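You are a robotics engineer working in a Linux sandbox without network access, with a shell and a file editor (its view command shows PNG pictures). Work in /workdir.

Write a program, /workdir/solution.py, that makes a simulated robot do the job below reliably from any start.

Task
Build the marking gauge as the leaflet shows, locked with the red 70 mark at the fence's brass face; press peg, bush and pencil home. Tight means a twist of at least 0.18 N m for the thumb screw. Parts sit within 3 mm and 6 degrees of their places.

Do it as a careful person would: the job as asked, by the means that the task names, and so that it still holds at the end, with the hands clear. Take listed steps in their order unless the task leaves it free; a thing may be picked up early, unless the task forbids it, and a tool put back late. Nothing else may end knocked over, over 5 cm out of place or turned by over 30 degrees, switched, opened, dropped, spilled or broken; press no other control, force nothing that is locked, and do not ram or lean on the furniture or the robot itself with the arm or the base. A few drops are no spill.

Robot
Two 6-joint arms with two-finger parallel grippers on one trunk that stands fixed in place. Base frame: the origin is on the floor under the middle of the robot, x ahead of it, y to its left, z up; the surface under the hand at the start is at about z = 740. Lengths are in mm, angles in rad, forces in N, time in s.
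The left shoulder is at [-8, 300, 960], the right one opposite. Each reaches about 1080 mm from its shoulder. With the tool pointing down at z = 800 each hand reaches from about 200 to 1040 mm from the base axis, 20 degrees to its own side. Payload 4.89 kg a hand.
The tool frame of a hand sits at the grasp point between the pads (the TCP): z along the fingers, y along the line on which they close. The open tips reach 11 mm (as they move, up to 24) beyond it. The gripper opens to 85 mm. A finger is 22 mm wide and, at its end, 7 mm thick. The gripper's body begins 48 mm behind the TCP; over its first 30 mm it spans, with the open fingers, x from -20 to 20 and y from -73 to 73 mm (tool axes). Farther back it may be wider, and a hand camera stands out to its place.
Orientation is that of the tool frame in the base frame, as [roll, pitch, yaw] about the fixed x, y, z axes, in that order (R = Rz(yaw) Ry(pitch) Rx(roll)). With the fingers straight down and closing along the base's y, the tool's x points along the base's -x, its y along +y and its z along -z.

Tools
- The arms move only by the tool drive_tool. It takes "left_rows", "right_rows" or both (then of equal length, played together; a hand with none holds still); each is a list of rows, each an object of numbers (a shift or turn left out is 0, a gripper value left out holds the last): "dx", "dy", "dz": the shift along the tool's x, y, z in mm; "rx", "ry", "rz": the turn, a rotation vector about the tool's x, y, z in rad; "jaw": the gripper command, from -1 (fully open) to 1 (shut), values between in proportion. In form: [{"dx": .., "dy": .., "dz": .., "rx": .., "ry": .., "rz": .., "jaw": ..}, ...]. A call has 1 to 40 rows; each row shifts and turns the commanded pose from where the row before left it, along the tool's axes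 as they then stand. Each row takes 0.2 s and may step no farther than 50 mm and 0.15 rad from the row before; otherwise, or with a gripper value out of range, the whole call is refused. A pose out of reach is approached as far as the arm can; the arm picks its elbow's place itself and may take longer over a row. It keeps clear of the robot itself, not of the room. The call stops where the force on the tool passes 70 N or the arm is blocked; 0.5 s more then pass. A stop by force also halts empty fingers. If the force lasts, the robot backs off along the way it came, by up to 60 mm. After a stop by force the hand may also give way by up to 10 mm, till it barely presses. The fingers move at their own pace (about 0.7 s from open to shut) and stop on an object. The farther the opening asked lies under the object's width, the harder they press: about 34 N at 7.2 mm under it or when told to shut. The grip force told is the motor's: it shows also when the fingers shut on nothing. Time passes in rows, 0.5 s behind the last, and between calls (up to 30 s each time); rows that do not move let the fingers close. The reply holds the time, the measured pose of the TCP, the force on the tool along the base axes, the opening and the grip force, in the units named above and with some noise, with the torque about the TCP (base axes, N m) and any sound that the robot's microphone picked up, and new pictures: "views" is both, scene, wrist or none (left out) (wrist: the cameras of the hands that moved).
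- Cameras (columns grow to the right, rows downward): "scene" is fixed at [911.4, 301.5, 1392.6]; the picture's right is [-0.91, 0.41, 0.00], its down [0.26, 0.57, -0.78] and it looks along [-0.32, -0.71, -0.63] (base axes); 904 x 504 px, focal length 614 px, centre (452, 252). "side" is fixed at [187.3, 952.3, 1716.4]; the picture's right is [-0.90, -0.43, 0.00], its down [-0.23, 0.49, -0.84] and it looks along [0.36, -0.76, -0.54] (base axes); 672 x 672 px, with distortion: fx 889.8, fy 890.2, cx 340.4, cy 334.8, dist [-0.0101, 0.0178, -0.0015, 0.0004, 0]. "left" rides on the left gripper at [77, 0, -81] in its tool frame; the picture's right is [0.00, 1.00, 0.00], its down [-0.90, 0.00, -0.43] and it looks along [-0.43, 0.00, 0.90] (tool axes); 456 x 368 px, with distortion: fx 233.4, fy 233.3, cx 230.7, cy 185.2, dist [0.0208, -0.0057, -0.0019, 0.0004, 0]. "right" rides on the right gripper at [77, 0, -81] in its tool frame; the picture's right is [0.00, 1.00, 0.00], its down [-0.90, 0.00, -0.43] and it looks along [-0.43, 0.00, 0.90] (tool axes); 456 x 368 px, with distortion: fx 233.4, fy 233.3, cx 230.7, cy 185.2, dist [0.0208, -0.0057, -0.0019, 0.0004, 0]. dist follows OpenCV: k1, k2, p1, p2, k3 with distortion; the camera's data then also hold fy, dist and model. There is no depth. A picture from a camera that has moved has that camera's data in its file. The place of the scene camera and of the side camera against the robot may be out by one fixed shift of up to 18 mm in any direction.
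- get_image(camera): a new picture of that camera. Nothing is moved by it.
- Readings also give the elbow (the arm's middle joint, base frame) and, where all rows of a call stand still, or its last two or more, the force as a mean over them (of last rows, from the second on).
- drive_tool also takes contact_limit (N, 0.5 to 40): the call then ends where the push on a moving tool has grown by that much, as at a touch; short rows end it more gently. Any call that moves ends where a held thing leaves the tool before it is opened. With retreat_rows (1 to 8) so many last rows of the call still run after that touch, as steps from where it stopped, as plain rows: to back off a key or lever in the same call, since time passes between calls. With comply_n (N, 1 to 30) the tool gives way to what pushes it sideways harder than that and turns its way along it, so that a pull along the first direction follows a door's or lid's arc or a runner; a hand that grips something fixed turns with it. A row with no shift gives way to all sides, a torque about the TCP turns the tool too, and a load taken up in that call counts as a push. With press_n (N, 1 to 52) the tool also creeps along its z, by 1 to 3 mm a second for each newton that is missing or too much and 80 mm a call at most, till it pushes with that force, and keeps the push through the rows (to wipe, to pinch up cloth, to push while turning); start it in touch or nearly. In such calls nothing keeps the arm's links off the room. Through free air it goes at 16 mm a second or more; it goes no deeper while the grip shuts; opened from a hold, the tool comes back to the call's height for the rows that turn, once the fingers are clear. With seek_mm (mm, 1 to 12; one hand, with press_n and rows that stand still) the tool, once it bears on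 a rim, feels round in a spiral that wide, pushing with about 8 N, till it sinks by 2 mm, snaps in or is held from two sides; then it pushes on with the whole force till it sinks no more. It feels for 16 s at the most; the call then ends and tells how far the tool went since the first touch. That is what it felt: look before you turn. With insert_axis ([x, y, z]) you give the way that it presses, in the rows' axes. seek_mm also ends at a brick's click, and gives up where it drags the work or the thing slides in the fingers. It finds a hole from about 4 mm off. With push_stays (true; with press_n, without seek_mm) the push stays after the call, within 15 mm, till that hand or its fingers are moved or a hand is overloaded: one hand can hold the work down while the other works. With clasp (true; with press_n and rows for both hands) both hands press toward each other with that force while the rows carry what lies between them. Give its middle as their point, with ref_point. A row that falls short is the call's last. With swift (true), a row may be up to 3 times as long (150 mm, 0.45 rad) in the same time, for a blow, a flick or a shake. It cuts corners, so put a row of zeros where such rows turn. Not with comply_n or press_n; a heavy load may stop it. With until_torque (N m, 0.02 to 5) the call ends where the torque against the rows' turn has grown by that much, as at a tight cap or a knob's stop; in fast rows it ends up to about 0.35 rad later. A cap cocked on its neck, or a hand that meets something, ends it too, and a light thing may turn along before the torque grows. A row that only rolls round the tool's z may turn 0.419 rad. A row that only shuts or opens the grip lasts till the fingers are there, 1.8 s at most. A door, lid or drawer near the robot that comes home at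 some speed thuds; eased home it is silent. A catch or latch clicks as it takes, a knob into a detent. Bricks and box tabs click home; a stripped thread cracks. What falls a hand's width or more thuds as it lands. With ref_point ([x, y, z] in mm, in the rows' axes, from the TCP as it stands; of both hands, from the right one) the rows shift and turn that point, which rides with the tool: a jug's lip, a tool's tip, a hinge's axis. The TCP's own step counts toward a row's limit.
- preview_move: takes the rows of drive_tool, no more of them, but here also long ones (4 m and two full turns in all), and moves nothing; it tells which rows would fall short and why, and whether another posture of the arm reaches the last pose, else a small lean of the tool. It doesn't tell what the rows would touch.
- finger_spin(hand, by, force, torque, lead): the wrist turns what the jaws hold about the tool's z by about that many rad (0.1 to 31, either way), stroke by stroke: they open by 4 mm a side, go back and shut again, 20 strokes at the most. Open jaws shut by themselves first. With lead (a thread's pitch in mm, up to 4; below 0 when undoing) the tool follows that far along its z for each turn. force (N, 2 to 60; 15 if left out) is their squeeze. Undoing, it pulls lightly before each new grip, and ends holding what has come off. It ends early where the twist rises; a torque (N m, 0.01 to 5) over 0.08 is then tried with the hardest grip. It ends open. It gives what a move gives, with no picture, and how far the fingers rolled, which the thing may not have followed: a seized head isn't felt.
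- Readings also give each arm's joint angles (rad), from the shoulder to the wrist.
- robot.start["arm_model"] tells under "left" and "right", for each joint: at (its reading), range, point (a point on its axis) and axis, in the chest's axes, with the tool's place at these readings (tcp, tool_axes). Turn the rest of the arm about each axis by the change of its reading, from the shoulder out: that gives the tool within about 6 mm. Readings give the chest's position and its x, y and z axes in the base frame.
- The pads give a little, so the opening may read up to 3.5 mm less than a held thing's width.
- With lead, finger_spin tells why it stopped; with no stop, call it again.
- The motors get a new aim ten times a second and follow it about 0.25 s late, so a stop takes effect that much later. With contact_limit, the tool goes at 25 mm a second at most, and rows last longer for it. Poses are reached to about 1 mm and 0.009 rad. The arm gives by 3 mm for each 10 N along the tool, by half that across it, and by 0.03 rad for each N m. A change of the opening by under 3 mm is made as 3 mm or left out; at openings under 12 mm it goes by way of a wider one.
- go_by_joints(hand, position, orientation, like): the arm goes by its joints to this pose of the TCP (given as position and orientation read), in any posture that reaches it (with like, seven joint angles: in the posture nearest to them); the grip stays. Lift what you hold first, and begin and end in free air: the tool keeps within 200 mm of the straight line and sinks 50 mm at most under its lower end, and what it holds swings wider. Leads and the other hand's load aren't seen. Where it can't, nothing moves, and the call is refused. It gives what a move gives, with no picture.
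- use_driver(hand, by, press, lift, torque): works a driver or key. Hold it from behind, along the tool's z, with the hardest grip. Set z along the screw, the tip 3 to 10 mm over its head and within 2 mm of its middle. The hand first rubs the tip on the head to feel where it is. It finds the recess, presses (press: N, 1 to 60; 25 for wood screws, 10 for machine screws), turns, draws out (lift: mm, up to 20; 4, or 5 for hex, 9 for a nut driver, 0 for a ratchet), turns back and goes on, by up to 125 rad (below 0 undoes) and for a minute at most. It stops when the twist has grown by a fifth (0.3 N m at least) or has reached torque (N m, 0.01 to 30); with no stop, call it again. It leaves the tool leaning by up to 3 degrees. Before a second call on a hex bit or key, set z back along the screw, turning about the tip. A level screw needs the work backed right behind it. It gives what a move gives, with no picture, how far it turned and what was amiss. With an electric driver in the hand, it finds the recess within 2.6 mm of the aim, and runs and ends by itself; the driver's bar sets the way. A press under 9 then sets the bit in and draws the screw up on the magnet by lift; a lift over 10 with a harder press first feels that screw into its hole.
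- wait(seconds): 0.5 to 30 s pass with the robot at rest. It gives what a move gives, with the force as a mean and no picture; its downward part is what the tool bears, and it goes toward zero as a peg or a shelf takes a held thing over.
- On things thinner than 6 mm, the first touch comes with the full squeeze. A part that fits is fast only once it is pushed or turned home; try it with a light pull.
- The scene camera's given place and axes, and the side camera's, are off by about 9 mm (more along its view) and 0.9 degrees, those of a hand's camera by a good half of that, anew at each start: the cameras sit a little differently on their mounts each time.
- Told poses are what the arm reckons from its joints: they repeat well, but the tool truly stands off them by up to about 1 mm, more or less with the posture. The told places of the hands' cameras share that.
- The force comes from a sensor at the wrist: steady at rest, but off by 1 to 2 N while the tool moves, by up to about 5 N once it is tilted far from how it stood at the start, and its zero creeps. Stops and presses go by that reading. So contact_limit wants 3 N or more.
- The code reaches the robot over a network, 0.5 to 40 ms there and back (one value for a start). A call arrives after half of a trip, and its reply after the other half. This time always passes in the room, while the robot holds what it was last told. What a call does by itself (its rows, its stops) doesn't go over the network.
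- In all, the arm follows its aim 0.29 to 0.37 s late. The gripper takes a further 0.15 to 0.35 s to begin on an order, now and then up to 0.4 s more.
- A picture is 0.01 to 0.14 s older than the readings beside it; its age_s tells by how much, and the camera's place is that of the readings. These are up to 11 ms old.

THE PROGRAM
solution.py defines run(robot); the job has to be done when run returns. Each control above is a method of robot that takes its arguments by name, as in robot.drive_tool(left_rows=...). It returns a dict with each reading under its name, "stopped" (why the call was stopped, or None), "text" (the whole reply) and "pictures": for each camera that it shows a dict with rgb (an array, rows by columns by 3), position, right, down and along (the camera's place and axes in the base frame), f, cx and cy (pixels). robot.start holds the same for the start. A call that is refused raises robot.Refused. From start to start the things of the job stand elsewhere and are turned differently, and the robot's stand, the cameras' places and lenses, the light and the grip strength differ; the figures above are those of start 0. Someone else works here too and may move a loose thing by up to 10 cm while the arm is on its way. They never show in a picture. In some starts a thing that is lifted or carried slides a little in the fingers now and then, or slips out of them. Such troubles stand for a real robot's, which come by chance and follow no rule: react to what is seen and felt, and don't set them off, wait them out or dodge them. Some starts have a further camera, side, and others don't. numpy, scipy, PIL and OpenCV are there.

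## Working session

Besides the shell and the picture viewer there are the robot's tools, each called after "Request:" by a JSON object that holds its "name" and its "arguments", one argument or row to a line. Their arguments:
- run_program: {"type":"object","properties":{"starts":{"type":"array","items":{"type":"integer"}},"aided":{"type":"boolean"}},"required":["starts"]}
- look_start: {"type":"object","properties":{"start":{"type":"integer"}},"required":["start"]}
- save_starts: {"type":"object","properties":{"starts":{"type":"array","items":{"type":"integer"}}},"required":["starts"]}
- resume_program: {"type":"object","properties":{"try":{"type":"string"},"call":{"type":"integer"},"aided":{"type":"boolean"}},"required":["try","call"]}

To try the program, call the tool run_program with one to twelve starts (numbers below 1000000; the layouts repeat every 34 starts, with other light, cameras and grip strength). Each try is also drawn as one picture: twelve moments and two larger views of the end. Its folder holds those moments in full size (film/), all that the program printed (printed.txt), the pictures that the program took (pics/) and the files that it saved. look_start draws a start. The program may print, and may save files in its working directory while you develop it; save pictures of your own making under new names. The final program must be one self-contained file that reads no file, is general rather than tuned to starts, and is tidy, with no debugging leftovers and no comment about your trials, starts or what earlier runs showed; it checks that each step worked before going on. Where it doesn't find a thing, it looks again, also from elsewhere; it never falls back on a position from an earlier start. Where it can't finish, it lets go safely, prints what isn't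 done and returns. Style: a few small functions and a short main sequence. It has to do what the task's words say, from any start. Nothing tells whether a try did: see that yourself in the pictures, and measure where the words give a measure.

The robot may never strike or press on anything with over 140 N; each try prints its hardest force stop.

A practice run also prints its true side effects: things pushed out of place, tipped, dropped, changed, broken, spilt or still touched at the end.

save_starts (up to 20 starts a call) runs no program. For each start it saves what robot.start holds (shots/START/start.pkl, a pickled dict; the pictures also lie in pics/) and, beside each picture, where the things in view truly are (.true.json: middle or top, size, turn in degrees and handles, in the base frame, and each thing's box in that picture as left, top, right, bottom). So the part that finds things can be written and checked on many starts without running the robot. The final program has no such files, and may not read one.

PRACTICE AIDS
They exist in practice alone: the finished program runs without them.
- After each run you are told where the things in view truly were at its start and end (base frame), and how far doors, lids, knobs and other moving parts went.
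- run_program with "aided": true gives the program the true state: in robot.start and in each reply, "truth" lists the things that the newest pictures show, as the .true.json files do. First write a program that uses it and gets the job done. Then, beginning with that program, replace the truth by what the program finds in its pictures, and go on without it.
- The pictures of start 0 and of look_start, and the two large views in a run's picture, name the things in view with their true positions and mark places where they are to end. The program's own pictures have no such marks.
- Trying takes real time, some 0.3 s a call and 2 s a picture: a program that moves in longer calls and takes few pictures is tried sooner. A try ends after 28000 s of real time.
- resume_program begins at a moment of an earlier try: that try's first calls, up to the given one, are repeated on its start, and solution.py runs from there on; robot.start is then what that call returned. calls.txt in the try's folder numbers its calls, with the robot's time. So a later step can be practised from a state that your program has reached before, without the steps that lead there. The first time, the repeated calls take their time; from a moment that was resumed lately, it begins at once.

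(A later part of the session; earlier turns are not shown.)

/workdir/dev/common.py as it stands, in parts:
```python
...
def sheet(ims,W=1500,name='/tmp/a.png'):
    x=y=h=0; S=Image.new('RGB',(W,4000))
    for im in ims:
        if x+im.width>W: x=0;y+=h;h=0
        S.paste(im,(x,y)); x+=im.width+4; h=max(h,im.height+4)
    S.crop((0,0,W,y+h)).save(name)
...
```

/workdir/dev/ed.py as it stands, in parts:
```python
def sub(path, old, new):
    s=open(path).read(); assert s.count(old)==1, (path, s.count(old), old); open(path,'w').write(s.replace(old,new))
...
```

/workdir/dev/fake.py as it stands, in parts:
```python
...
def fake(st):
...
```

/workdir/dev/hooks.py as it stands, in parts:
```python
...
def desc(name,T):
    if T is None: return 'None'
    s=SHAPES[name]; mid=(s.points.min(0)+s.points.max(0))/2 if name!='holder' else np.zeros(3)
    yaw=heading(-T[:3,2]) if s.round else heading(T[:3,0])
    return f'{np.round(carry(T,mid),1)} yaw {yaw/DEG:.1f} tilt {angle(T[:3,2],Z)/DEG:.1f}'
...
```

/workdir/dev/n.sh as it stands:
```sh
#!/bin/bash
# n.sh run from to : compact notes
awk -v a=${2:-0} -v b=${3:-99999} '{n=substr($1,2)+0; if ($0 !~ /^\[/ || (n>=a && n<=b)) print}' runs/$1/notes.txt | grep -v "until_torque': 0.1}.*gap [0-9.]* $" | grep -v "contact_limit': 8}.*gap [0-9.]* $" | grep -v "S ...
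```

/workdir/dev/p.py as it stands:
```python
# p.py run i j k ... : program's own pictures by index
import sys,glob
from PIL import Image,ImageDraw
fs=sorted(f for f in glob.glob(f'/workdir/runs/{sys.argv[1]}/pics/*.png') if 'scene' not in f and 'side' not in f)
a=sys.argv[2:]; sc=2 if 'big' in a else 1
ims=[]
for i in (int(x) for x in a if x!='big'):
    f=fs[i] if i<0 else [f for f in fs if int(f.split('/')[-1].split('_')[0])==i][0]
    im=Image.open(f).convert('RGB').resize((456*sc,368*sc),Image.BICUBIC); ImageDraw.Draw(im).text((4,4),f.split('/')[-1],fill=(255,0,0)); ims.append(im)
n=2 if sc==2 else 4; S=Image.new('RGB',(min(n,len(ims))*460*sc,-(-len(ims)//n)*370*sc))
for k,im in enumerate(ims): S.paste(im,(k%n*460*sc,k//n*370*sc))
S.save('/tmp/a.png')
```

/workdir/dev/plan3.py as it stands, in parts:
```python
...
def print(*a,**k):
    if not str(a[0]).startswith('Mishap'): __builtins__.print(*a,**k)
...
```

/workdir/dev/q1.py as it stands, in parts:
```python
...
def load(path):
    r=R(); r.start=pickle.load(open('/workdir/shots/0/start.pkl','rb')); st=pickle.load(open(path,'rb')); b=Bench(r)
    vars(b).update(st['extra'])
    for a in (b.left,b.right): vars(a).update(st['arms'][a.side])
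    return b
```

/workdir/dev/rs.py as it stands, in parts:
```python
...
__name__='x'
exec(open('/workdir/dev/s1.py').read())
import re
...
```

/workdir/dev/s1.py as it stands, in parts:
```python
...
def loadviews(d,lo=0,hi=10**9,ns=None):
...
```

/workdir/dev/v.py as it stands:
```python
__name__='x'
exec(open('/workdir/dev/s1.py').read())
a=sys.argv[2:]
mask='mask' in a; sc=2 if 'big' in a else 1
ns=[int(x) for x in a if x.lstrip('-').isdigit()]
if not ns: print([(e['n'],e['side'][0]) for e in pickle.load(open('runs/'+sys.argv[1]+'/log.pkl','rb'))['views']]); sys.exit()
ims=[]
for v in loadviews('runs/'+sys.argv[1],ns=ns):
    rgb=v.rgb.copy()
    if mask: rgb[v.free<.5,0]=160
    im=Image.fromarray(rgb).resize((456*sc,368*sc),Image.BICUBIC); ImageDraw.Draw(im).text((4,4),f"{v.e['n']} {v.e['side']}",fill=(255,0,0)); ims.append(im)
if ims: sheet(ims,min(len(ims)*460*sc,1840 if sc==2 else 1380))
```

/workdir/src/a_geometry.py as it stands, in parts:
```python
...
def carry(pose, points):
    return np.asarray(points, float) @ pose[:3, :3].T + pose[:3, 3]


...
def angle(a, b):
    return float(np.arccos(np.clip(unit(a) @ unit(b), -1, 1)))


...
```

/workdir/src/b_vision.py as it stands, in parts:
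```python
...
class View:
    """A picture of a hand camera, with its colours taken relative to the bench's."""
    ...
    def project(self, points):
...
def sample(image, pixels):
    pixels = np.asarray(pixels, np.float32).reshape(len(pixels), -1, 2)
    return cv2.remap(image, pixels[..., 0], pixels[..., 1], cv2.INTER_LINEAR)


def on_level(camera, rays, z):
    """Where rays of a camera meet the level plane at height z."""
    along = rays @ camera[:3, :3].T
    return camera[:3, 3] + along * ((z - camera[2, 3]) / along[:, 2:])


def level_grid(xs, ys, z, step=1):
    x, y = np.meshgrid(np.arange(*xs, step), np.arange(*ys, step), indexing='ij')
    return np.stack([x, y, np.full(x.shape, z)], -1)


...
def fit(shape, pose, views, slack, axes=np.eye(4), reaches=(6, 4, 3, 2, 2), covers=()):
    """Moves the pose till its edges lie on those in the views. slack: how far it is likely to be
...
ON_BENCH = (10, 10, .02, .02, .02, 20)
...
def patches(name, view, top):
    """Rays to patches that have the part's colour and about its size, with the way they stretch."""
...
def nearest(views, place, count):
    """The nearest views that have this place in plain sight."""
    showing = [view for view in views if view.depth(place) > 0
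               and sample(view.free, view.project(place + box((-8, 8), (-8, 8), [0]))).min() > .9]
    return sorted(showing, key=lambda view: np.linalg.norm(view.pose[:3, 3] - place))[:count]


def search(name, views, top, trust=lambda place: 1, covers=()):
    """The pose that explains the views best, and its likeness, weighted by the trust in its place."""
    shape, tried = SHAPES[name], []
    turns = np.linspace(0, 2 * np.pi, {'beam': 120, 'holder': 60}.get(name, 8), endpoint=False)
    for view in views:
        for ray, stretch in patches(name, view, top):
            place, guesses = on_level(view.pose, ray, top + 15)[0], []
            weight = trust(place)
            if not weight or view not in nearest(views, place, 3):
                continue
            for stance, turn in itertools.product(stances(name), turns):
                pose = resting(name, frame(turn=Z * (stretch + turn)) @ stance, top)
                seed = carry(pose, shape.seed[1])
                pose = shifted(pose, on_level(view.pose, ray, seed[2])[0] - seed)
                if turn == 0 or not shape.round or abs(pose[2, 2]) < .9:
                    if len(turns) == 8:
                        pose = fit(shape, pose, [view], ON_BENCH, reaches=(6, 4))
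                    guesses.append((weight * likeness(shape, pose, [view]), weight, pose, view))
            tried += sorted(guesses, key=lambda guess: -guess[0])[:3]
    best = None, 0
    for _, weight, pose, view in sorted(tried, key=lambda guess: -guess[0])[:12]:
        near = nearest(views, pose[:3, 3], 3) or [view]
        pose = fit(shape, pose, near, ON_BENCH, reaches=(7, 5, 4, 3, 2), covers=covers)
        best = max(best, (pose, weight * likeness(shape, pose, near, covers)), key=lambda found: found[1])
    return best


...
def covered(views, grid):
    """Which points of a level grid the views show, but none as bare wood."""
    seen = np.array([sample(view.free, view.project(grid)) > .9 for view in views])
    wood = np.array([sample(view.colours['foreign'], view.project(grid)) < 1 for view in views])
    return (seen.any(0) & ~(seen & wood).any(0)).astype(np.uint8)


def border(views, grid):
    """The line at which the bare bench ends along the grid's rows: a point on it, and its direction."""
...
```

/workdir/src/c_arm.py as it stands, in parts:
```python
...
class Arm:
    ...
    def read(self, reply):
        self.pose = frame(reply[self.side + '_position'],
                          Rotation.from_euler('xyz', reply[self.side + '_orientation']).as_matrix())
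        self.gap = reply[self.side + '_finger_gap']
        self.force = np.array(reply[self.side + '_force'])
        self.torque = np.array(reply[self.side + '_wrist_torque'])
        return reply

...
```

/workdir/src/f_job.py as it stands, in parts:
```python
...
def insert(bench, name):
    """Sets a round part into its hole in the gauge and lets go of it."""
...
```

```bash
cd /workdir && W=200 dev/n.sh 039_start133 0 260 | grep -v "TRUE" | head -70; cat dev/ed.py
```

```text
[0] STEP finding the parts
[38] TROUBLE the edge of the free bench is not seen
[95] found fence [ 538.8 -398.8 767.7] yaw 80.5 tilt 0 [0.91]
[95] found beam [ 755. -257.6 749.2] yaw 94.7 tilt 0 [0.97]
[95] found screw [ 756.4 -393.1 752.7] yaw -15.1 tilt 90 [0.96, 0, 0.16, 0]
[95] found bush [ 581.1 -332.4 749.5] yaw -162.3 tilt 80.4 [0.83, 0.41, 0.16, 0]
[95] STEP beam through the fence
[95] take fence hold [-0. 0. 14.5] width 65 along [ -0. 0. -10.]
[98] spot right fence [ 538.1 -397.2 767.7] yaw 80.8 tilt 0 0.03 moved [-0.7 1.7 0. ]
[98] TROUBLE the fence is not where it was
[107] found fence [ 479.6 -371.4 767.7] yaw 76.7 tilt 0 [0.26]
[125] found fence [815.1 40.9 767.7] yaw -39.8 tilt 0 [0.31]
[143] found fence [783.2 117.4 767.7] yaw 90.4 tilt 0 [0.36]
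[143] TROUBLE the fence or the beam is not found
[152] found fence [ 480.2 -368. 767.7] yaw 78.4 tilt 0 [0.82]
[152] take fence hold [-0. -0. 14.5] width 65 along [ -0. 0. -10.]
[155] spot right fence [ 480.3 -367. 767.7] yaw 78.3 tilt 0 0.86 moved [ 0.1 1. -0. ]
[166] gripped right 66 of 65 [ 0.7 -0.9 0.5]
[169] right {cl: 4} [453.1, -231.1, 801.7] F [0.3, -1.1, 0.3] gap 66 stopped in row 3 (right hand): TOUCH
[171] take beam hold [-0. 0. 17.9] width 22 along [ -0. -0. -10.]
[174] spot right beam [ 755. -257.6 749.2] yaw 94.7 tilt 0 0.95 moved [ 0.1 -0. -0. ]
[185] gripped right 22 of 22 [ 0.1 -0.2 0. ]
[188] right {cl: 4} [453.5, -92.2, 767.3] F [0.5, -1, 0] gap 22 stopped in row 12 (right hand): TOUCH
[190] take fence hold [0. 0. 9.5] width 65 along [ 0. 0. -10.]
[193] spot right fence [ 452.9 -235.5 767.7] yaw 90.5 tilt 0 0.78 moved [-1.2 -5.5 -0. ]
[200] gripped right 66 of 65 [-0.8 -1.1 2.9]
[200] take beam hold [94.5 0. 14.5] width 22 along [-0. -7.9 -6.1]
[203] spot left beam [453.7 -91.3 749.2] yaw 90.3 tilt 0 0.95 moved [-0.5 -1.3 0. ]
[210] gripped left 22 of 22 [-3.1 0.2 -0.7]
[212] slot [ 452.2 -235.4 768.7] seen [ 452.4 -235.1 768.7] end [ 450.2 -212.8 768.7] seen [ 451.2 -212.6 768.7]
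[218] left {cl: 9} [451.2, -36.2, 783.7] F [-3, 0.1, -2.2] gap 22 
[219] left {cl: 20} [451.4, -141.4, 783.1] F [-2.6, 0.8, -2] gap 22 
[220] inserted [-2.6 0.8 -2. ] [-1.4 -1.3 4.2]
[224] STEP thumb screw tight at the mark
[226] spot right fence [ 451.5 -235.8 767.7] yaw 90.6 tilt 0.1 0.86 moved [-0.3 -0.2 -0. ]
[226] take screw hold [-13.6 -0. 15.8] width 26 along [ 4.8 -1.3 -8.7]
[229] spot right screw [ 756.7 -392.9 752.7] yaw -14.6 tilt 90 0.88 moved [ 0.3 0.1 -0. ]
[234] gripped right 26 of 26 [ 0.1 -1.1 2.1]
[239] over hole [ 451.3 -235.8 823.3] yaw 45.2 tilt 0.1 beam [ 451.5 -235.8 766.9] yaw 90.4 tilt 0.1
[241] right {cl: 9} [464.3, -236, 827.7] F [0.2, -0.5, -2.4] gap 26 
[246] spot right screw [ 450.7 -236.7 800.4] yaw 128.4 tilt 0.1 0.85 moved [-0.9 -0.9 -0. ]
[250] gripped right 25.5 of 26 [0.7 0.5 0.3]
def sub(path, old, new):
    s=open(path).read(); assert s.count(old)==1, (path, s.count(old), old); open(path,'w').write(s.replace(old,new))
def between(path, a, b, new):
    s=open(path).read(); i=s.index(a); j=s.index(b,i) if b else len(s); open(path,'w').write(s[:i]+new+s[j:])
A,B,C,D,E,F=['/workdir/src/'+n for n in 'a_geometry.py b_vision.py c_arm.py d_bench.py e_handling.py f_job.py'.split()]
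```

```bash
cd /workdir && export OMP_NUM_THREADS=1; python3 dev/v.py 039_start133; python3 dev/v.py 039_start133 98 101 103 105 107 121 123 125 146 148 150 152
```

```text
[(4, 'r'), (6, 'r'), (8, 'r'), (10, 'r'), (12, 'r'), (14, 'r'), (16, 'r'), (18, 'r'), (20, 'r'), (22, 'r'), (24, 'r'), (26, 'r'), (28, 'r'), (30, 'r'), (32, 'r'), (34, 'r'), (36, 'r'), (38, 'r'), (42, 'r'), (44, 'r'), (46, 'r'), (48, 'r'), (50, 'r'), (52, 'r'), (54, 'r'), (56, 'r'), (58, 'r'), (60, 'r'), (62, 'r'), (64, 'r'), (66, 'r'), (68, 'r'), (70, 'r'), (72, 'r'), (74, 'r'), (76, 'r'), (80, 'l'), (82, 'l'), (84, 'l'), (86, 'l'), (88, 'l'), (90, 'l'), (92, 'l'), (94, 'l'), (98, 'r'), (101, 'r'), (103, 'r'), (105, 'r'), (107, 'r'), (109, 'r'), (111, 'r'), (113, 'r'), (115, 'r'), (117, 'r'), (119, 'r'), (121, 'r'), (123, 'r'), (125, 'r'), (127, 'r'), (129, 'r'), (131, 'r'), (133, 'r'), (135, 'r'), (137, 'r'), (139, 'r'), (141, 'r'), (143, 'r'), (146, 'r'), (148, 'r'), (150, 'r'), (152, 'r'), (155, 'r'), (174, 'r'), (193, 'r'), (203, 'l'), (212, 'l'), (220, 'l'), (226, 'r'), (229, 'r'), (238, 'l'), (239, 'r'), (246, 'r'), (252, 'l'), (259, 'l'), (265, 'l'), (271, 'l'), (277, 'l'), (283, 'l'), (289, 'l'), (295, 'l'), (301, 'l'), (314, 'l'), (318, 'r'), (321, 'r'), (335, 'l'), (336, 'r'), (354, 'r'), (370, 'l'), (385, 'r'), (388, 'r'), (400, 'r'), (402, 'r'), (404, 'r'), (406, 'r'), (408, 'r'), (411, 'r'), (422, 'r'), (424, 'r'), (426, 'r'), (428, 'r'), (430, 'r'), (433, 'r'), (444, 'l'), (445, 'r'), (461, 'r'), (464, 'r'), (479, 'l'), (480, 'r')]
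```

View /tmp/a.png

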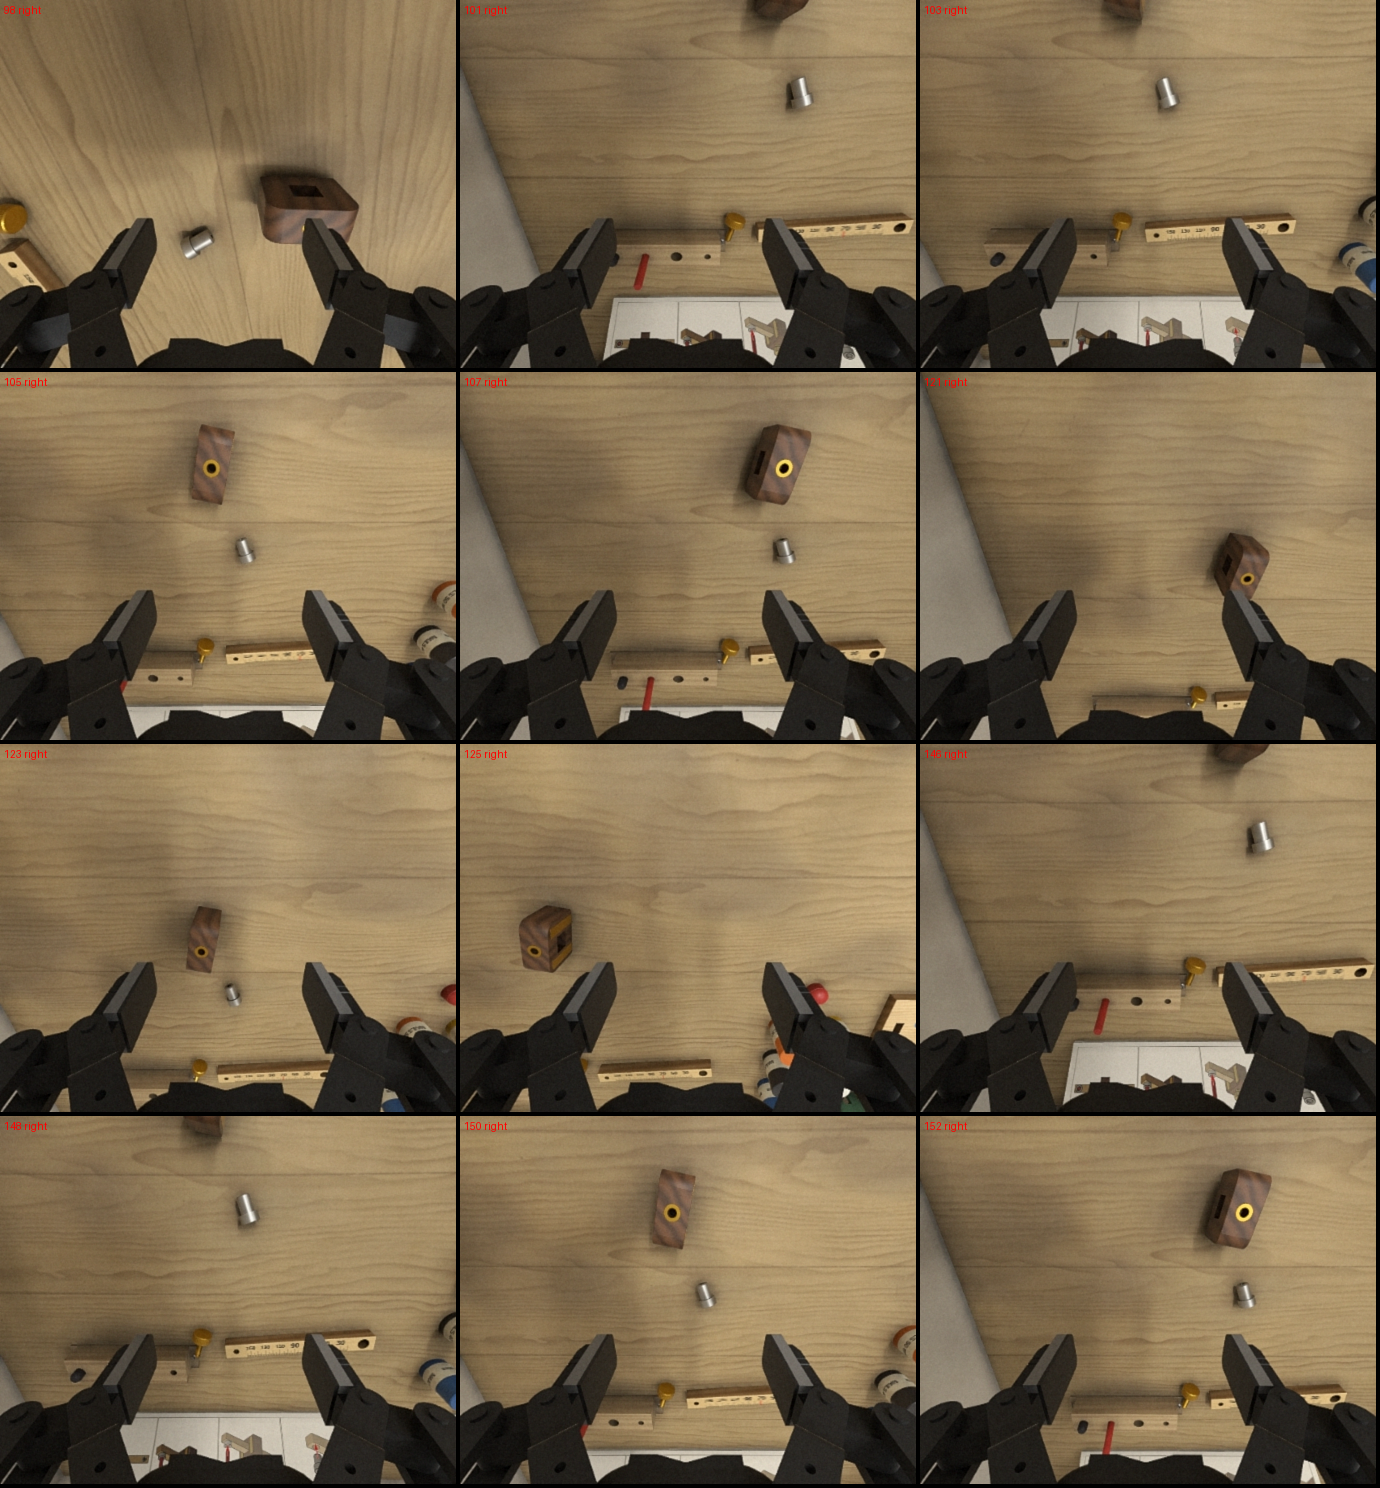

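```bash
cd /workdir && export OMP_NUM_THREADS=1; cat > /tmp/t.py <<'E'
__name__='x'
exec(open('/workdir/dev/s1.py').read())
V=loadviews('runs/039_start133',100,107)+loadviews('runs/039_start133',121,125)
top=V[0].e['top']; ims=[]
for v in V:
    print(v.e['n'],[(on_level(v.pose,r,top+15)[0].round(),round(s/DEG)) for r,s in patches('fence',v,top)])
    ims.append(Image.fromarray((np.clip(v.colours['walnut']*v.free,0,1.2)*200).astype(np.uint8)).convert('RGB'))
    p,s=search('fence',[v],top); print('   ',desc('fence',p),s)
sheet(ims,1840)
E
python3 /tmp/t.py
```

```text
101 [(array([ 509., -372.,  755.]), 91), (array([ 747., -393.,  755.]), 168), (array([ 739., -240.,  755.]), 94), (array([ 766., -534.,  755.]), 90), (array([ 835., -526.,  755.]), 164), (array([1013., -405.,  755.]), 73), (array([1017., -527.,  755.]), 94)]
    [1021.7 -533.2  767.7] yaw 32.6 tilt 0.0 0.35979766
103 [(array([ 755., -412.,  755.]), 114), (array([ 744., -304.,  755.]), 95), (array([ 765., -533.,  755.]), 106), (array([1011., -431.,  755.]), 75), (array([1016., -302.,  755.]), 81)]
    [1017.6 -431.4  767.7] yaw 32.2 tilt 0.0 0.44151023
105 [(array([ 497., -375.,  755.]), -173), (array([ 741., -391.,  755.]), 163), (array([ 741., -293.,  755.]), 94), (array([ 919., -429.,  755.]), 97), (array([ 919., -295.,  755.]), 89)]
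    [ 491.5 -369.4  767.7] yaw -100.8 tilt 0.0 0.34883237
107 [(array([ 480., -372.,  755.]), 169), (array([ 742., -393.,  755.]), 176), (array([ 732., -209.,  755.]), 94), (array([ 894., -526.,  755.]), 175), (array([ 919., -396.,  755.]), 87)]
    [ 479.  -374.3  767.7] yaw 76.4 tilt 0.0 0.26157385
121 [(array([ 483., -366.,  755.]), -171), (array([ 737., -394.,  755.]), -172), (array([ 805., -548.,  755.]), 94), (array([ 805., -420.,  755.]), 90)]
    [ 480.7 -367.7  767.7] yaw 78.2 tilt 0.0 0.9282705
123 [(array([ 486., -370.,  755.]), 168), (array([ 738., -390.,  755.]), 168), (array([ 736., -272.,  755.]), 95), (array([ 802., -410.,  755.]), 93), (array([ 801., -281.,  755.]), 92)]
    [ 480.5 -366.8  767.7] yaw 78.8 tilt 0.0 0.910367
125 [(array([ 485., -378.,  755.]), 148), (array([573., -12., 755.]), -145), (array([694., -48., 755.]), -151), (array([ 734., -256.,  755.]), 95), (array([ 803., -269.,  755.]), 93), (array([ 802., -140.,  755.]), 90)]
    [ 479.9 -366.4  767.7] yaw -102.4 tilt 0.0 0.93550265
```

View /tmp/a.png

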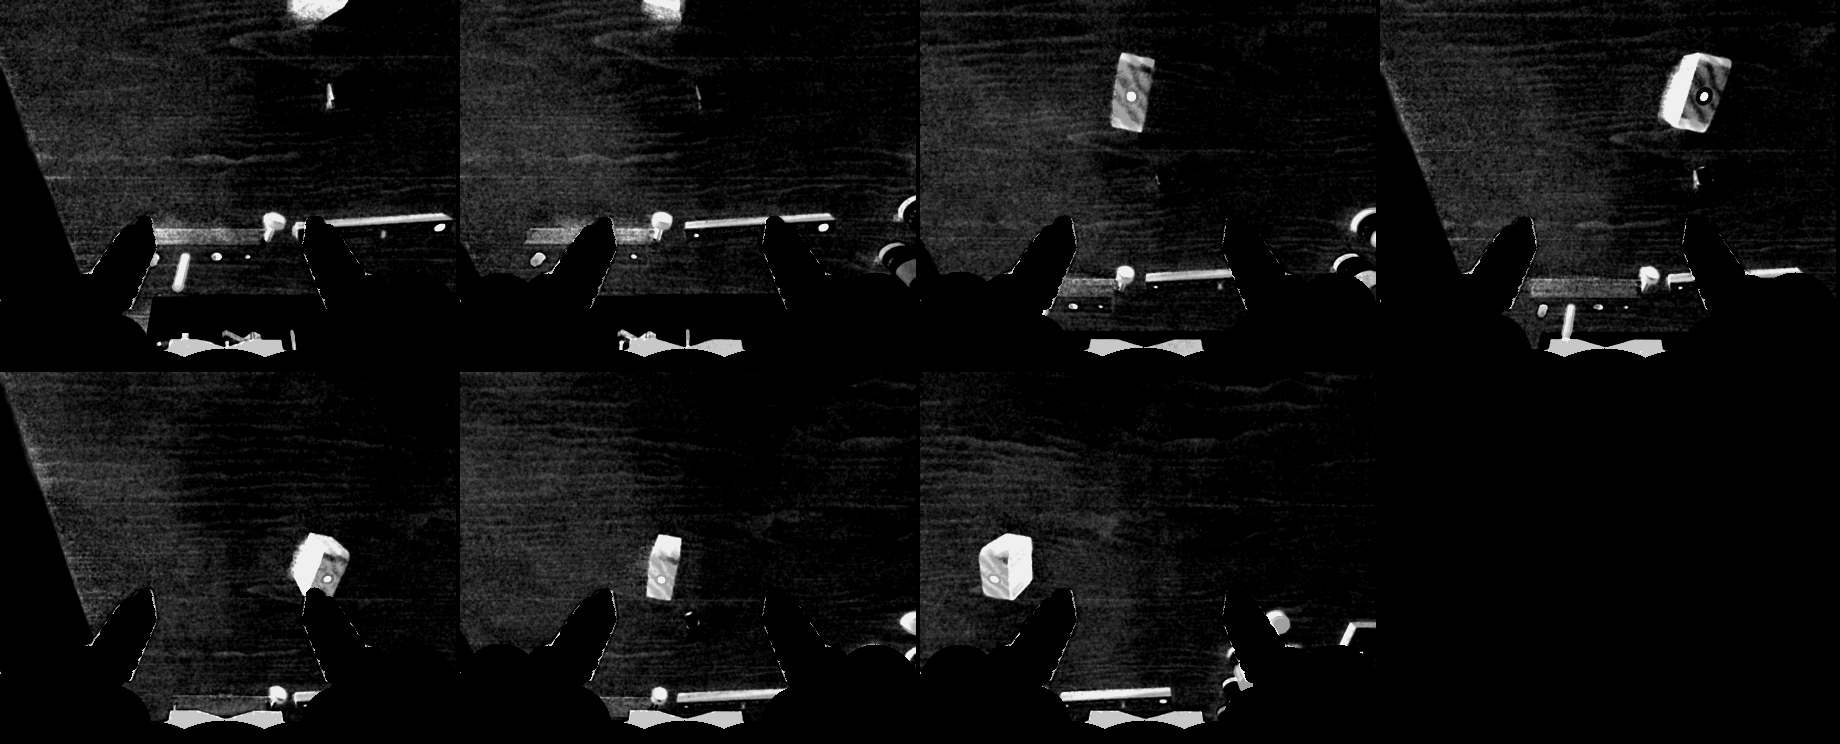

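```bash
cd /workdir && ls dev; du -sh runs; ls runs/*/log.pkl | wc -l; ls -d runs/03[0-9]* | tr '\n' ' '; grep -c found runs/03*/notes.txt | awk -F: '{s+=$2} END {print s}'; sed -n 20,60p dev/common.py
```

```text
build.sh
cal0.py
common.py
d1.py
d2.py
e1.py
e2.py
e3.py
ed.py
fake.py
final.py
h1.py
hooks.py
lib0.py
m1.py
map.py
mont.py
n.sh
p.py
p1.py
plan.py
plan2.py
plan3.py
plan4.py
q1.py
q2.py
q3.py
res.py
rs.py
s1.py
s2.py
s3.py
s4.py
s5.py
st.py
t1.py
v.py
x1.py
x10.py
x11.py
x12.py
x2.py
x3.py
x4.py
x5.py
x6.py
x7.py
x8.py
x9.py
x_survey.py
xdrop.py
xslide.py
5.3G	runs
103
runs/030_start20 runs/030_start29 runs/030_start3 runs/030_start33 runs/030_start5 runs/030_start8 runs/031_start0 runs/031_start20 runs/031_start26 runs/031_start3 runs/031_start33 runs/031_start8 runs/032_start34 runs/032_start36 runs/032_start38 runs/032_start40 runs/032_start41 runs/032_start43 runs/032_start44 runs/032_start46 runs/032_start54 runs/032_start56 runs/032_start61 runs/032_start66 runs/033_start35 runs/033_start47 runs/033_start48 runs/033_start49 runs/033_start51 runs/033_start52 runs/034_start35 runs/034_start48 runs/034_start49 runs/034_start52 runs/034_start53 runs/034_start58 runs/035_start37 runs/035_start39 runs/035_start42 runs/035_start45 runs/035_start49 runs/035_start53 runs/036_start50 runs/036_start55 runs/036_start57 runs/036_start59 runs/036_start60 runs/036_start62 runs/036_start63 runs/036_start64 runs/036_start65 runs/036_start67 runs/036_start69 runs/036_start76 runs/037_start70 runs/037_start72 runs/037_start75 runs/037_start78 runs/038_start102 runs/038_start105 runs/038_start107 runs/038_start108 runs/038_start110 runs/038_start117 runs/038_start122 runs/038_start125 runs/038_start129 runs/038_start131 runs/038_start133 runs/038_start135 runs/039_start117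 runs/039_start131 runs/039_start133 runs/039_start135 604
    for im in ims:
        if x+im.width>W: x=0;y+=h;h=0
        S.paste(im,(x,y)); x+=im.width+4; h=max(h,im.height+4)
    S.crop((0,0,W,y+h)).save(name)
def truth0(st):
    th={}
    for f in glob.glob(f'/workdir/shots/{st%34}/pics/*.true.json'):
        for t in json.load(open(f))['things']: th[t['name']]=t
    return {k:th[v] for k,v in dict(fence='gauge fence',beam='gauge beam',screw='thumb screw',bush='pencil bush',peg='stop peg',pencil='pencil stub').items()}
```

```bash
cd /workdir && export OMP_NUM_THREADS=1; cat > dev/b0.py <<'E'
# builds the regression set of searches
import glob,pickle,re,numpy as np,os
os.makedirs('/workdir/bench',exist_ok=True); idx=[]
for d in sorted(glob.glob('/workdir/runs/0[23]*')):
    if not os.path.exists(d+'/log.pkl') or d.split('/')[-1]<'022': continue
    L=open(d+'/notes.txt').read().split('\n'); V=pickle.load(open(d+'/log.pkl','rb'))['views']
    for i,l in enumerate(L):
        if '] found' not in l: continue
        n=int(l[1:].split()[0]); name=l.split()[3]
        vs=[]
        for e in reversed([e for e in V if e['n']<=n]):
            scan=e['side']=='right' and abs(e['tool'][2,3]-e['top']-190)<4 and e['tool'][0,0]<-.99
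            if scan: vs.insert(0,e)
            elif vs or e['side']=='right': break
        if not vs: continue
        t=vs[-1]['truth'].get(dict(fence='gauge fence',beam='gauge beam',screw='thumb screw',bush='pencil bush',peg='stop peg',pencil='pencil stub')[name])
        first=not any('STEP beam' in x for x in L[:i])
        key=f"{d.split('/')[-1]}_{vs[-1]['n']}"
        pickle.dump([{k:v for k,v in e.items() if k!='truth'} for e in vs],open(f'/workdir/bench/{key}.pkl','wb'))
        idx.append(dict(key=key,start=int(d.split('start')[1]),name=name,truth=t,first=first,count=len(vs),note=l))
pickle.dump(idx,open('/workdir/bench/index','wb'))
import collections; print(collections.Counter((e['name'],e['first'],e['truth'] is not None) for e in idx))
E
python3 dev/b0.py; du -sh bench; df -h /workdir | tail -1
```

```text
Counter({('screw', False, True): 95, ('fence', False, True): 75, ('fence', True, True): 64, ('beam', True, True): 64, ('screw', True, True): 64, ('bush', True, True): 64, ('bush', False, True): 56, ('beam', False, True): 37, ('peg', False, True): 35, ('pencil', False, True): 13})
4.1G	bench
/dev/vda        252G   11G   71G  14% /
```

```bash
cd /workdir && export OMP_NUM_THREADS=1; cat > dev/b1.py <<'E'
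# runs the search on the regression set: b1.py names [first|later]
__name__='x'
exec(open('/workdir/dev/fake.py').read())
import os
if os.environ.get('PATCH'): exec(open(os.environ['PATCH']).read())
def views_of(key):
    out=[]
    for e in pickle.load(open(f'/workdir/bench/{key}.pkl','rb')):
        v=View(e['picture'],e['tcp'],e['mount'],e['wood'],e['hands']); v.rgb=e['picture']['rgb']; v.e=e; out.append(v)
    return out
IDX=pickle.load(open('/workdir/bench/index','rb'))
def main(names,sel):
  for name in names:
    res=[]; t0=time.time()
    for e in IDX:
        t=e['truth']
        if e['name']!=name or e['count']>9 or (sel and sel!=('first' if e['first'] else 'later')): continue
        if t['centre'][2]>{'fence':770}.get(name,762) or (name in('fence','beam') and t['tilt']>10): continue
        V=views_of(e['key']); b=fake(e['start']%34); top=V[0].e['top']
        if not nearest(V,np.array(t['centre'],float),1): continue
        p,s=search(name,V,top,functools.partial(b.trust,name))
        sh=SHAPES[name]; mid=(sh.points.min(0)+sh.points.max(0))/2
        err=np.linalg.norm(carry(p,mid)-t['centre']) if p is not None else 999
        tilt=abs(angle(p[:3,2],Z)/DEG-t['tilt']) if p is not None else 999
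        res.append((s,err,tilt))
        if s<.7 or err>2.6 or tilt>30: print('  ',e['key'],name,round(float(s),2),'err',round(err,1),desc(name,p),'true',t['centre'],t['yaw'],t['tilt'],flush=True)
    r=np.array(res); print(name,len(r),'good',((r[:,0]>.7)&(r[:,1]<2.6)&(r[:,2]<30)).sum(),'median',np.median(r,0).round(2).tolist(),f'{(time.time()-t0)/len(r):.1f}s')
if sys.argv[0].endswith('b1.py'): main(sys.argv[1].split(','),sys.argv[2] if len(sys.argv)>2 else None)
E
timeout 570 python3 dev/b1.py fence
```

```text
   030_start5_97 fence 0.64 err 1.3 [ 325.6 -238.1  767.8] yaw 92.5 tilt 0.0 true [325.0, -237.0, 768.0] 87.0 0
   032_start44_32 fence 0.37 err 482.8 [812.6 144.4 768.2] yaw -8.0 tilt 0.0 true [592.0, -285.0, 768.0] -178.0 0
   033_start49_59 fence 0.59 err 2.1 [ 575.8 -224.   767.9] yaw 122.6 tilt 0.0 true [575.0, -222.0, 768.0] 126.0 0
   033_start49_71 fence 0.6 err 2.3 [ 576.1 -224.   767.9] yaw 121.9 tilt 0.0 true [575.0, -222.0, 768.0] 126.0 0
   035_start39_79 fence 0.31 err 280.7 [607.5  64.4 767.6] yaw 156.0 tilt 0.0 true [536.0, -207.0, 768.0] 8.0 0
   039_start133_107 fence 0.26 err 5.6 [ 479.6 -371.4  767.7] yaw 76.7 tilt 0.0 true [481.0, -366.0, 768.0] 79.0 0
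fence 92 good 86 median [0.91, 0.73, 0.0] 0.9s
```

```bash
cd /workdir && export OMP_NUM_THREADS=1; cp -r src /tmp/src_keep; python3 - <<'E'
exec(open('dev/ed.py').read())
sub(B,"pose = fit(shape, pose, [view], ON_BENCH, reaches=(6, 4))","pose = fit(shape, pose, [view], ON_BENCH, reaches=(6, 4) if shape.round else (18, 12, 6, 4))")
E
timeout 570 python3 dev/b1.py fence
```

```text
fence 92 good 92 median [0.91, 0.66, 0.0] 1.4s
```

```bash
cd /workdir && export OMP_NUM_THREADS=1; timeout 575 python3 dev/b1.py beam,peg,pencil
```

```text
   032_start40_72 beam 0.62 err 1.3 [ 546.6 -152.   749.7] yaw 74.8 tilt 0.0 true [546.0, -151.0, 749.0] -105.0 0
beam 95 good 94 median [0.97, 0.89, 0.0] 3.7s
   032_start43_272 peg 0.74 err 64.7 [ 437.8 -245.9  755.2] yaw -153.7 tilt 180.0 true [469.0, -302.0, 747.0] -128.0 90
   032_start43_281 peg 0.77 err 11.3 [ 475.7 -306.   755.2] yaw 134.9 tilt 180.0 true [469.0, -302.0, 747.0] -128.0 90
   033_start47_379 peg 0.75 err 72.0 [ 398.7 -254.1  754.6] yaw -154.8 tilt 180.0 true [442.0, -311.0, 747.0] -158.0 90
   035_start53_325 peg 0.66 err 2.3 [ 424.6 -322.3  754.8] yaw 31.4 tilt 180.0 true [425.0, -320.0, 755.0] -139.0 0
   035_start53_349 peg 0.74 err 2.1 [ 424.8 -321.   754.8] yaw 17.3 tilt 180.0 true [425.0, -319.0, 755.0] -139.0 0
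   035_start53_372 peg 0.71 err 1.4 [ 424.8 -320.3  754.8] yaw 67.8 tilt 180.0 true [425.0, -319.0, 755.0] -139.0 0
   035_start53_394 peg 0.74 err 1.5 [ 424.3 -320.2  754.8] yaw 1.7 tilt 180.0 true [425.0, -319.0, 755.0] -139.0 0
   035_start53_416 peg 0.72 err 1.3 [ 424.2 -320.   754.8] yaw 2.6 tilt 180.0 true [425.0, -319.0, 755.0] -139.0 0
peg 35 good 27 median [0.93, 0.7, 0.0] 0.7s
pencil 11 good 11 median [0.9, 1.7, 0.0] 0.5s
```

```bash
cd /workdir && export OMP_NUM_THREADS=1; timeout 575 python3 dev/b1.py bush
```

```text
   032_start46_32 bush 0.76 err 2.7 [ 849.4 -505.3  749.9] yaw -143.3 tilt 80.4 true [848.0, -503.0, 750.0] -142.0 80
   032_start66_32 bush 0.69 err 0.6 [ 782.5 -412.7  749.8] yaw -19.0 tilt 80.4 true [782.0, -413.0, 750.0] -18.0 80
bush 95 good 93 median [0.82, 1.12, 0.4] 0.9s
```

```bash
cd /workdir && export OMP_NUM_THREADS=1; timeout 575 python3 dev/b1.py screw; ls runs/038_start131/pics | grep right.png | tr '\n' ' ' | sed 's/_right.png//g'
```

```text
   035_start39_236 screw 0.6 err 1.5 [ 418.7 -265.3  749.5] yaw -179.0 tilt 71.6 true [420.0, -265.0, 750.0] 122.0 72
   035_start45_208 screw 0.63 err 1.2 [ 573.1 -112.2  750.4] yaw -62.4 tilt 71.6 true [572.0, -112.0, 750.0] 35.0 72
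   035_start45_257 screw 0.63 err 1.3 [ 573.2 -112.2  750.4] yaw -62.5 tilt 71.6 true [572.0, -112.0, 750.0] 35.0 72
   035_start45_306 screw 0.63 err 1.2 [ 573.1 -112.3  750.4] yaw -62.6 tilt 71.6 true [572.0, -112.0, 750.0] 35.0 72
   035_start45_350 screw 0.63 err 1.2 [ 573.2 -112.1  750.4] yaw -62.5 tilt 71.6 true [572.0, -112.0, 750.0] 35.0 72
   035_start45_394 screw 0.63 err 1.3 [ 573.2 -112.4  750.4] yaw -62.5 tilt 71.6 true [572.0, -112.0, 750.0] 35.0 72
   035_start45_438 screw 0.63 err 1.2 [ 573.1 -112.3  750.4] yaw -62.7 tilt 71.6 true [572.0, -112.0, 750.0] 35.0 72
   035_start45_482 screw 0.63 err 1.4 [ 573.2 -112.5  750.4] yaw -62.6 tilt 71.6 true [572.0, -112.0, 750.0] 35.0 72
   035_start45_526 screw 0.63 err 1.1 [ 573.  -112.2  750.4] yaw -62.6 tilt 71.6 true [572.0, -112.0, 750.0] 35.0 72
   035_start45_570 screw 0.63 err 1.2 [ 573.1 -112.3  750.4] yaw -62.4 tilt 71.6 true [572.0, -112.0, 750.0] 35.0 72
   035_start45_614 screw 0.63 err 1.3 [ 573.2 -112.3  750.4] yaw -62.4 tilt 71.6 true [572.0, -112.0, 750.0] 35.0 72
   035_start45_658 screw 0.63 err 1.3 [ 573.2 -112.4  750.4] yaw -62.6 tilt 71.6 true [572.0, -112.0, 750.0] 35.0 72
   035_start45_702 screw 0.63 err 1.3 [ 573.2 -112.4  750.4] yaw -62.2 tilt 71.6 true [572.0, -112.0, 750.0] 35.0 72
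   035_start45_746 screw 0.63 err 1.4 [ 573.3 -112.2  750.4] yaw -62.3 tilt 71.6 true [572.0, -112.0, 750.0] 35.0 72
screw 130 good 116 median [0.95, 0.95, 0.0] 0.8s
000 005 007 010 012 014 017 019 022 025 027 030 032 034 037 039 041 044 046 074 097 111 134 136 138 140 143 145 147 149 151 154 156 158 160 162 164 166 169 171 173 175 177 179 182 184 186 188 191 194 196 198 201 222 225 228 230 232 234 236 238 240 242 244 246 249 251 254 286 290 304 327 411 414 447 472 475 504 508 
```

```bash
cd /workdir && python3 dev/p.py 038_start131 74 97 111 134 136 138 140 143 186 188 191 194 196 198 201 222
```

```text
(no output)
```

View /tmp/a.png

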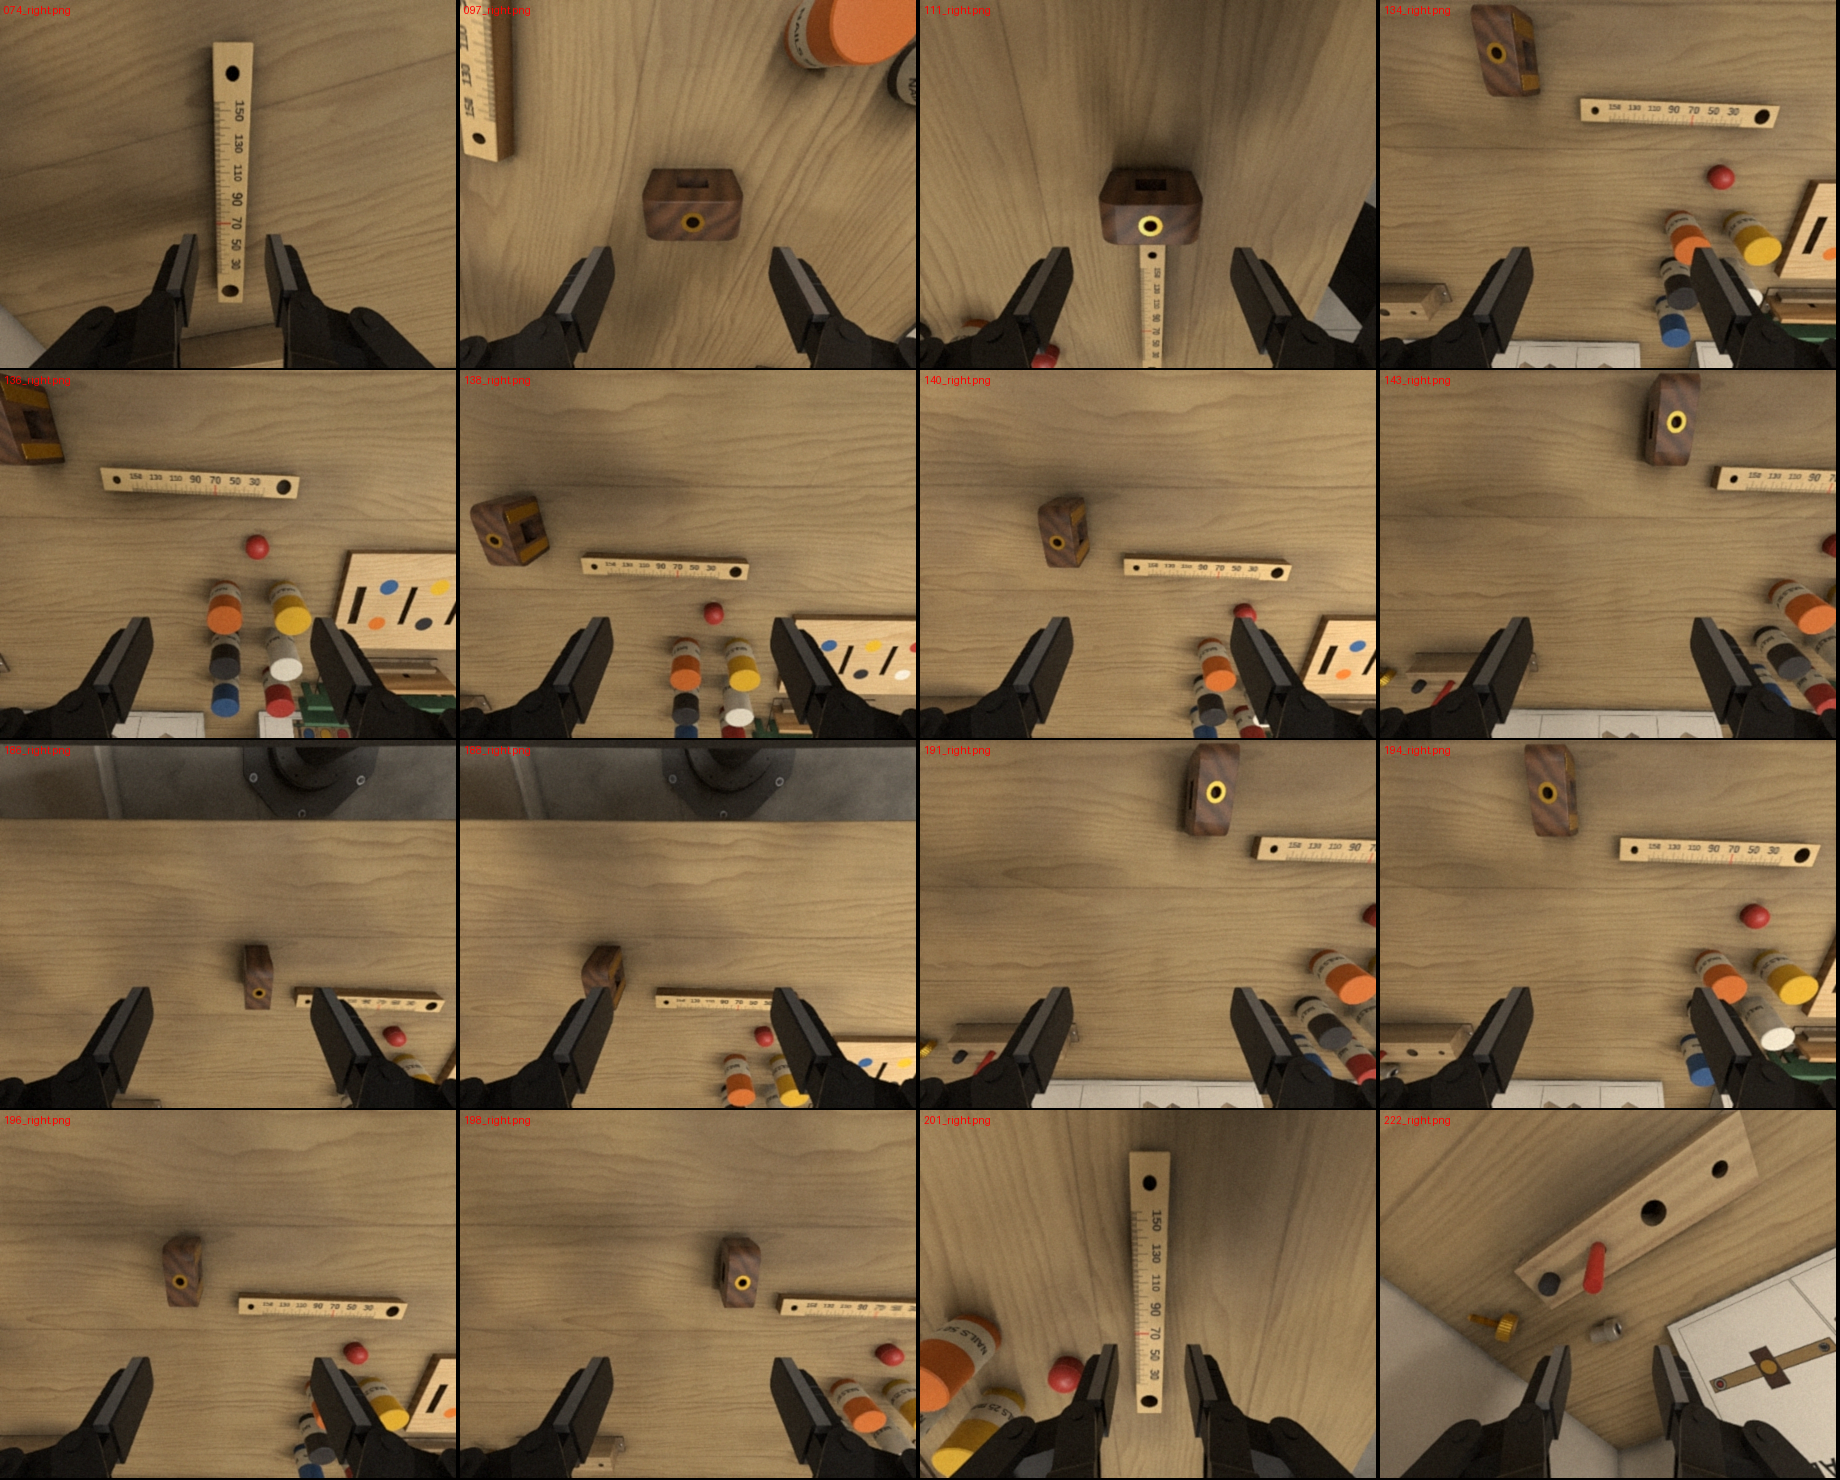

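```bash
cd /workdir && export OMP_NUM_THREADS=1; cat > /tmp/t.py <<'E'
__name__='x'
exec(open('/workdir/dev/s1.py').read())
ims=[]
for lo,hi in ((22,38),(60,76)):
    V=loadviews('runs/039_start133',lo,hi); top=V[0].e['top']; x,y=785,-553
    for grid in (level_grid((x - 280, x + 40), (y - 230, y - 50), top, 2)[:, ::-1],level_grid((x + 40, x + 200), (y + 40, y + 360), top, 2).swapaxes(0, 1)):
        mask = cv2.morphologyEx(covered(V, grid), cv2.MORPH_OPEN, np.ones((3, 7)))
        try: print(border(V,grid))
        except Trouble as t: print(t)
        rgb=np.zeros(grid.shape,np.uint8)
        for v in V:
            px=v.project(grid); fr=sample(v.free,px)>.9; rgb[fr]=sample(v.rgb,px)[fr]
        ims+= [Image.fromarray(rgb).resize((grid.shape[1]*2,grid.shape[0]*2)),Image.fromarray(mask*255).convert('RGB').resize((grid.shape[1]*2,grid.shape[0]*2))]
sheet(ims,1460)
E
python3 /tmp/t.py
```

```text
the edge of the free bench is not seen
(array([ 905. , -483. ,  740.4]), array([-0.,  1.,  0.]))
(array([ 505. , -695. ,  739.7]), array([1., 0., 0.]))
(array([ 907. , -513. ,  739.7]), array([-0.,  1.,  0.]))
```

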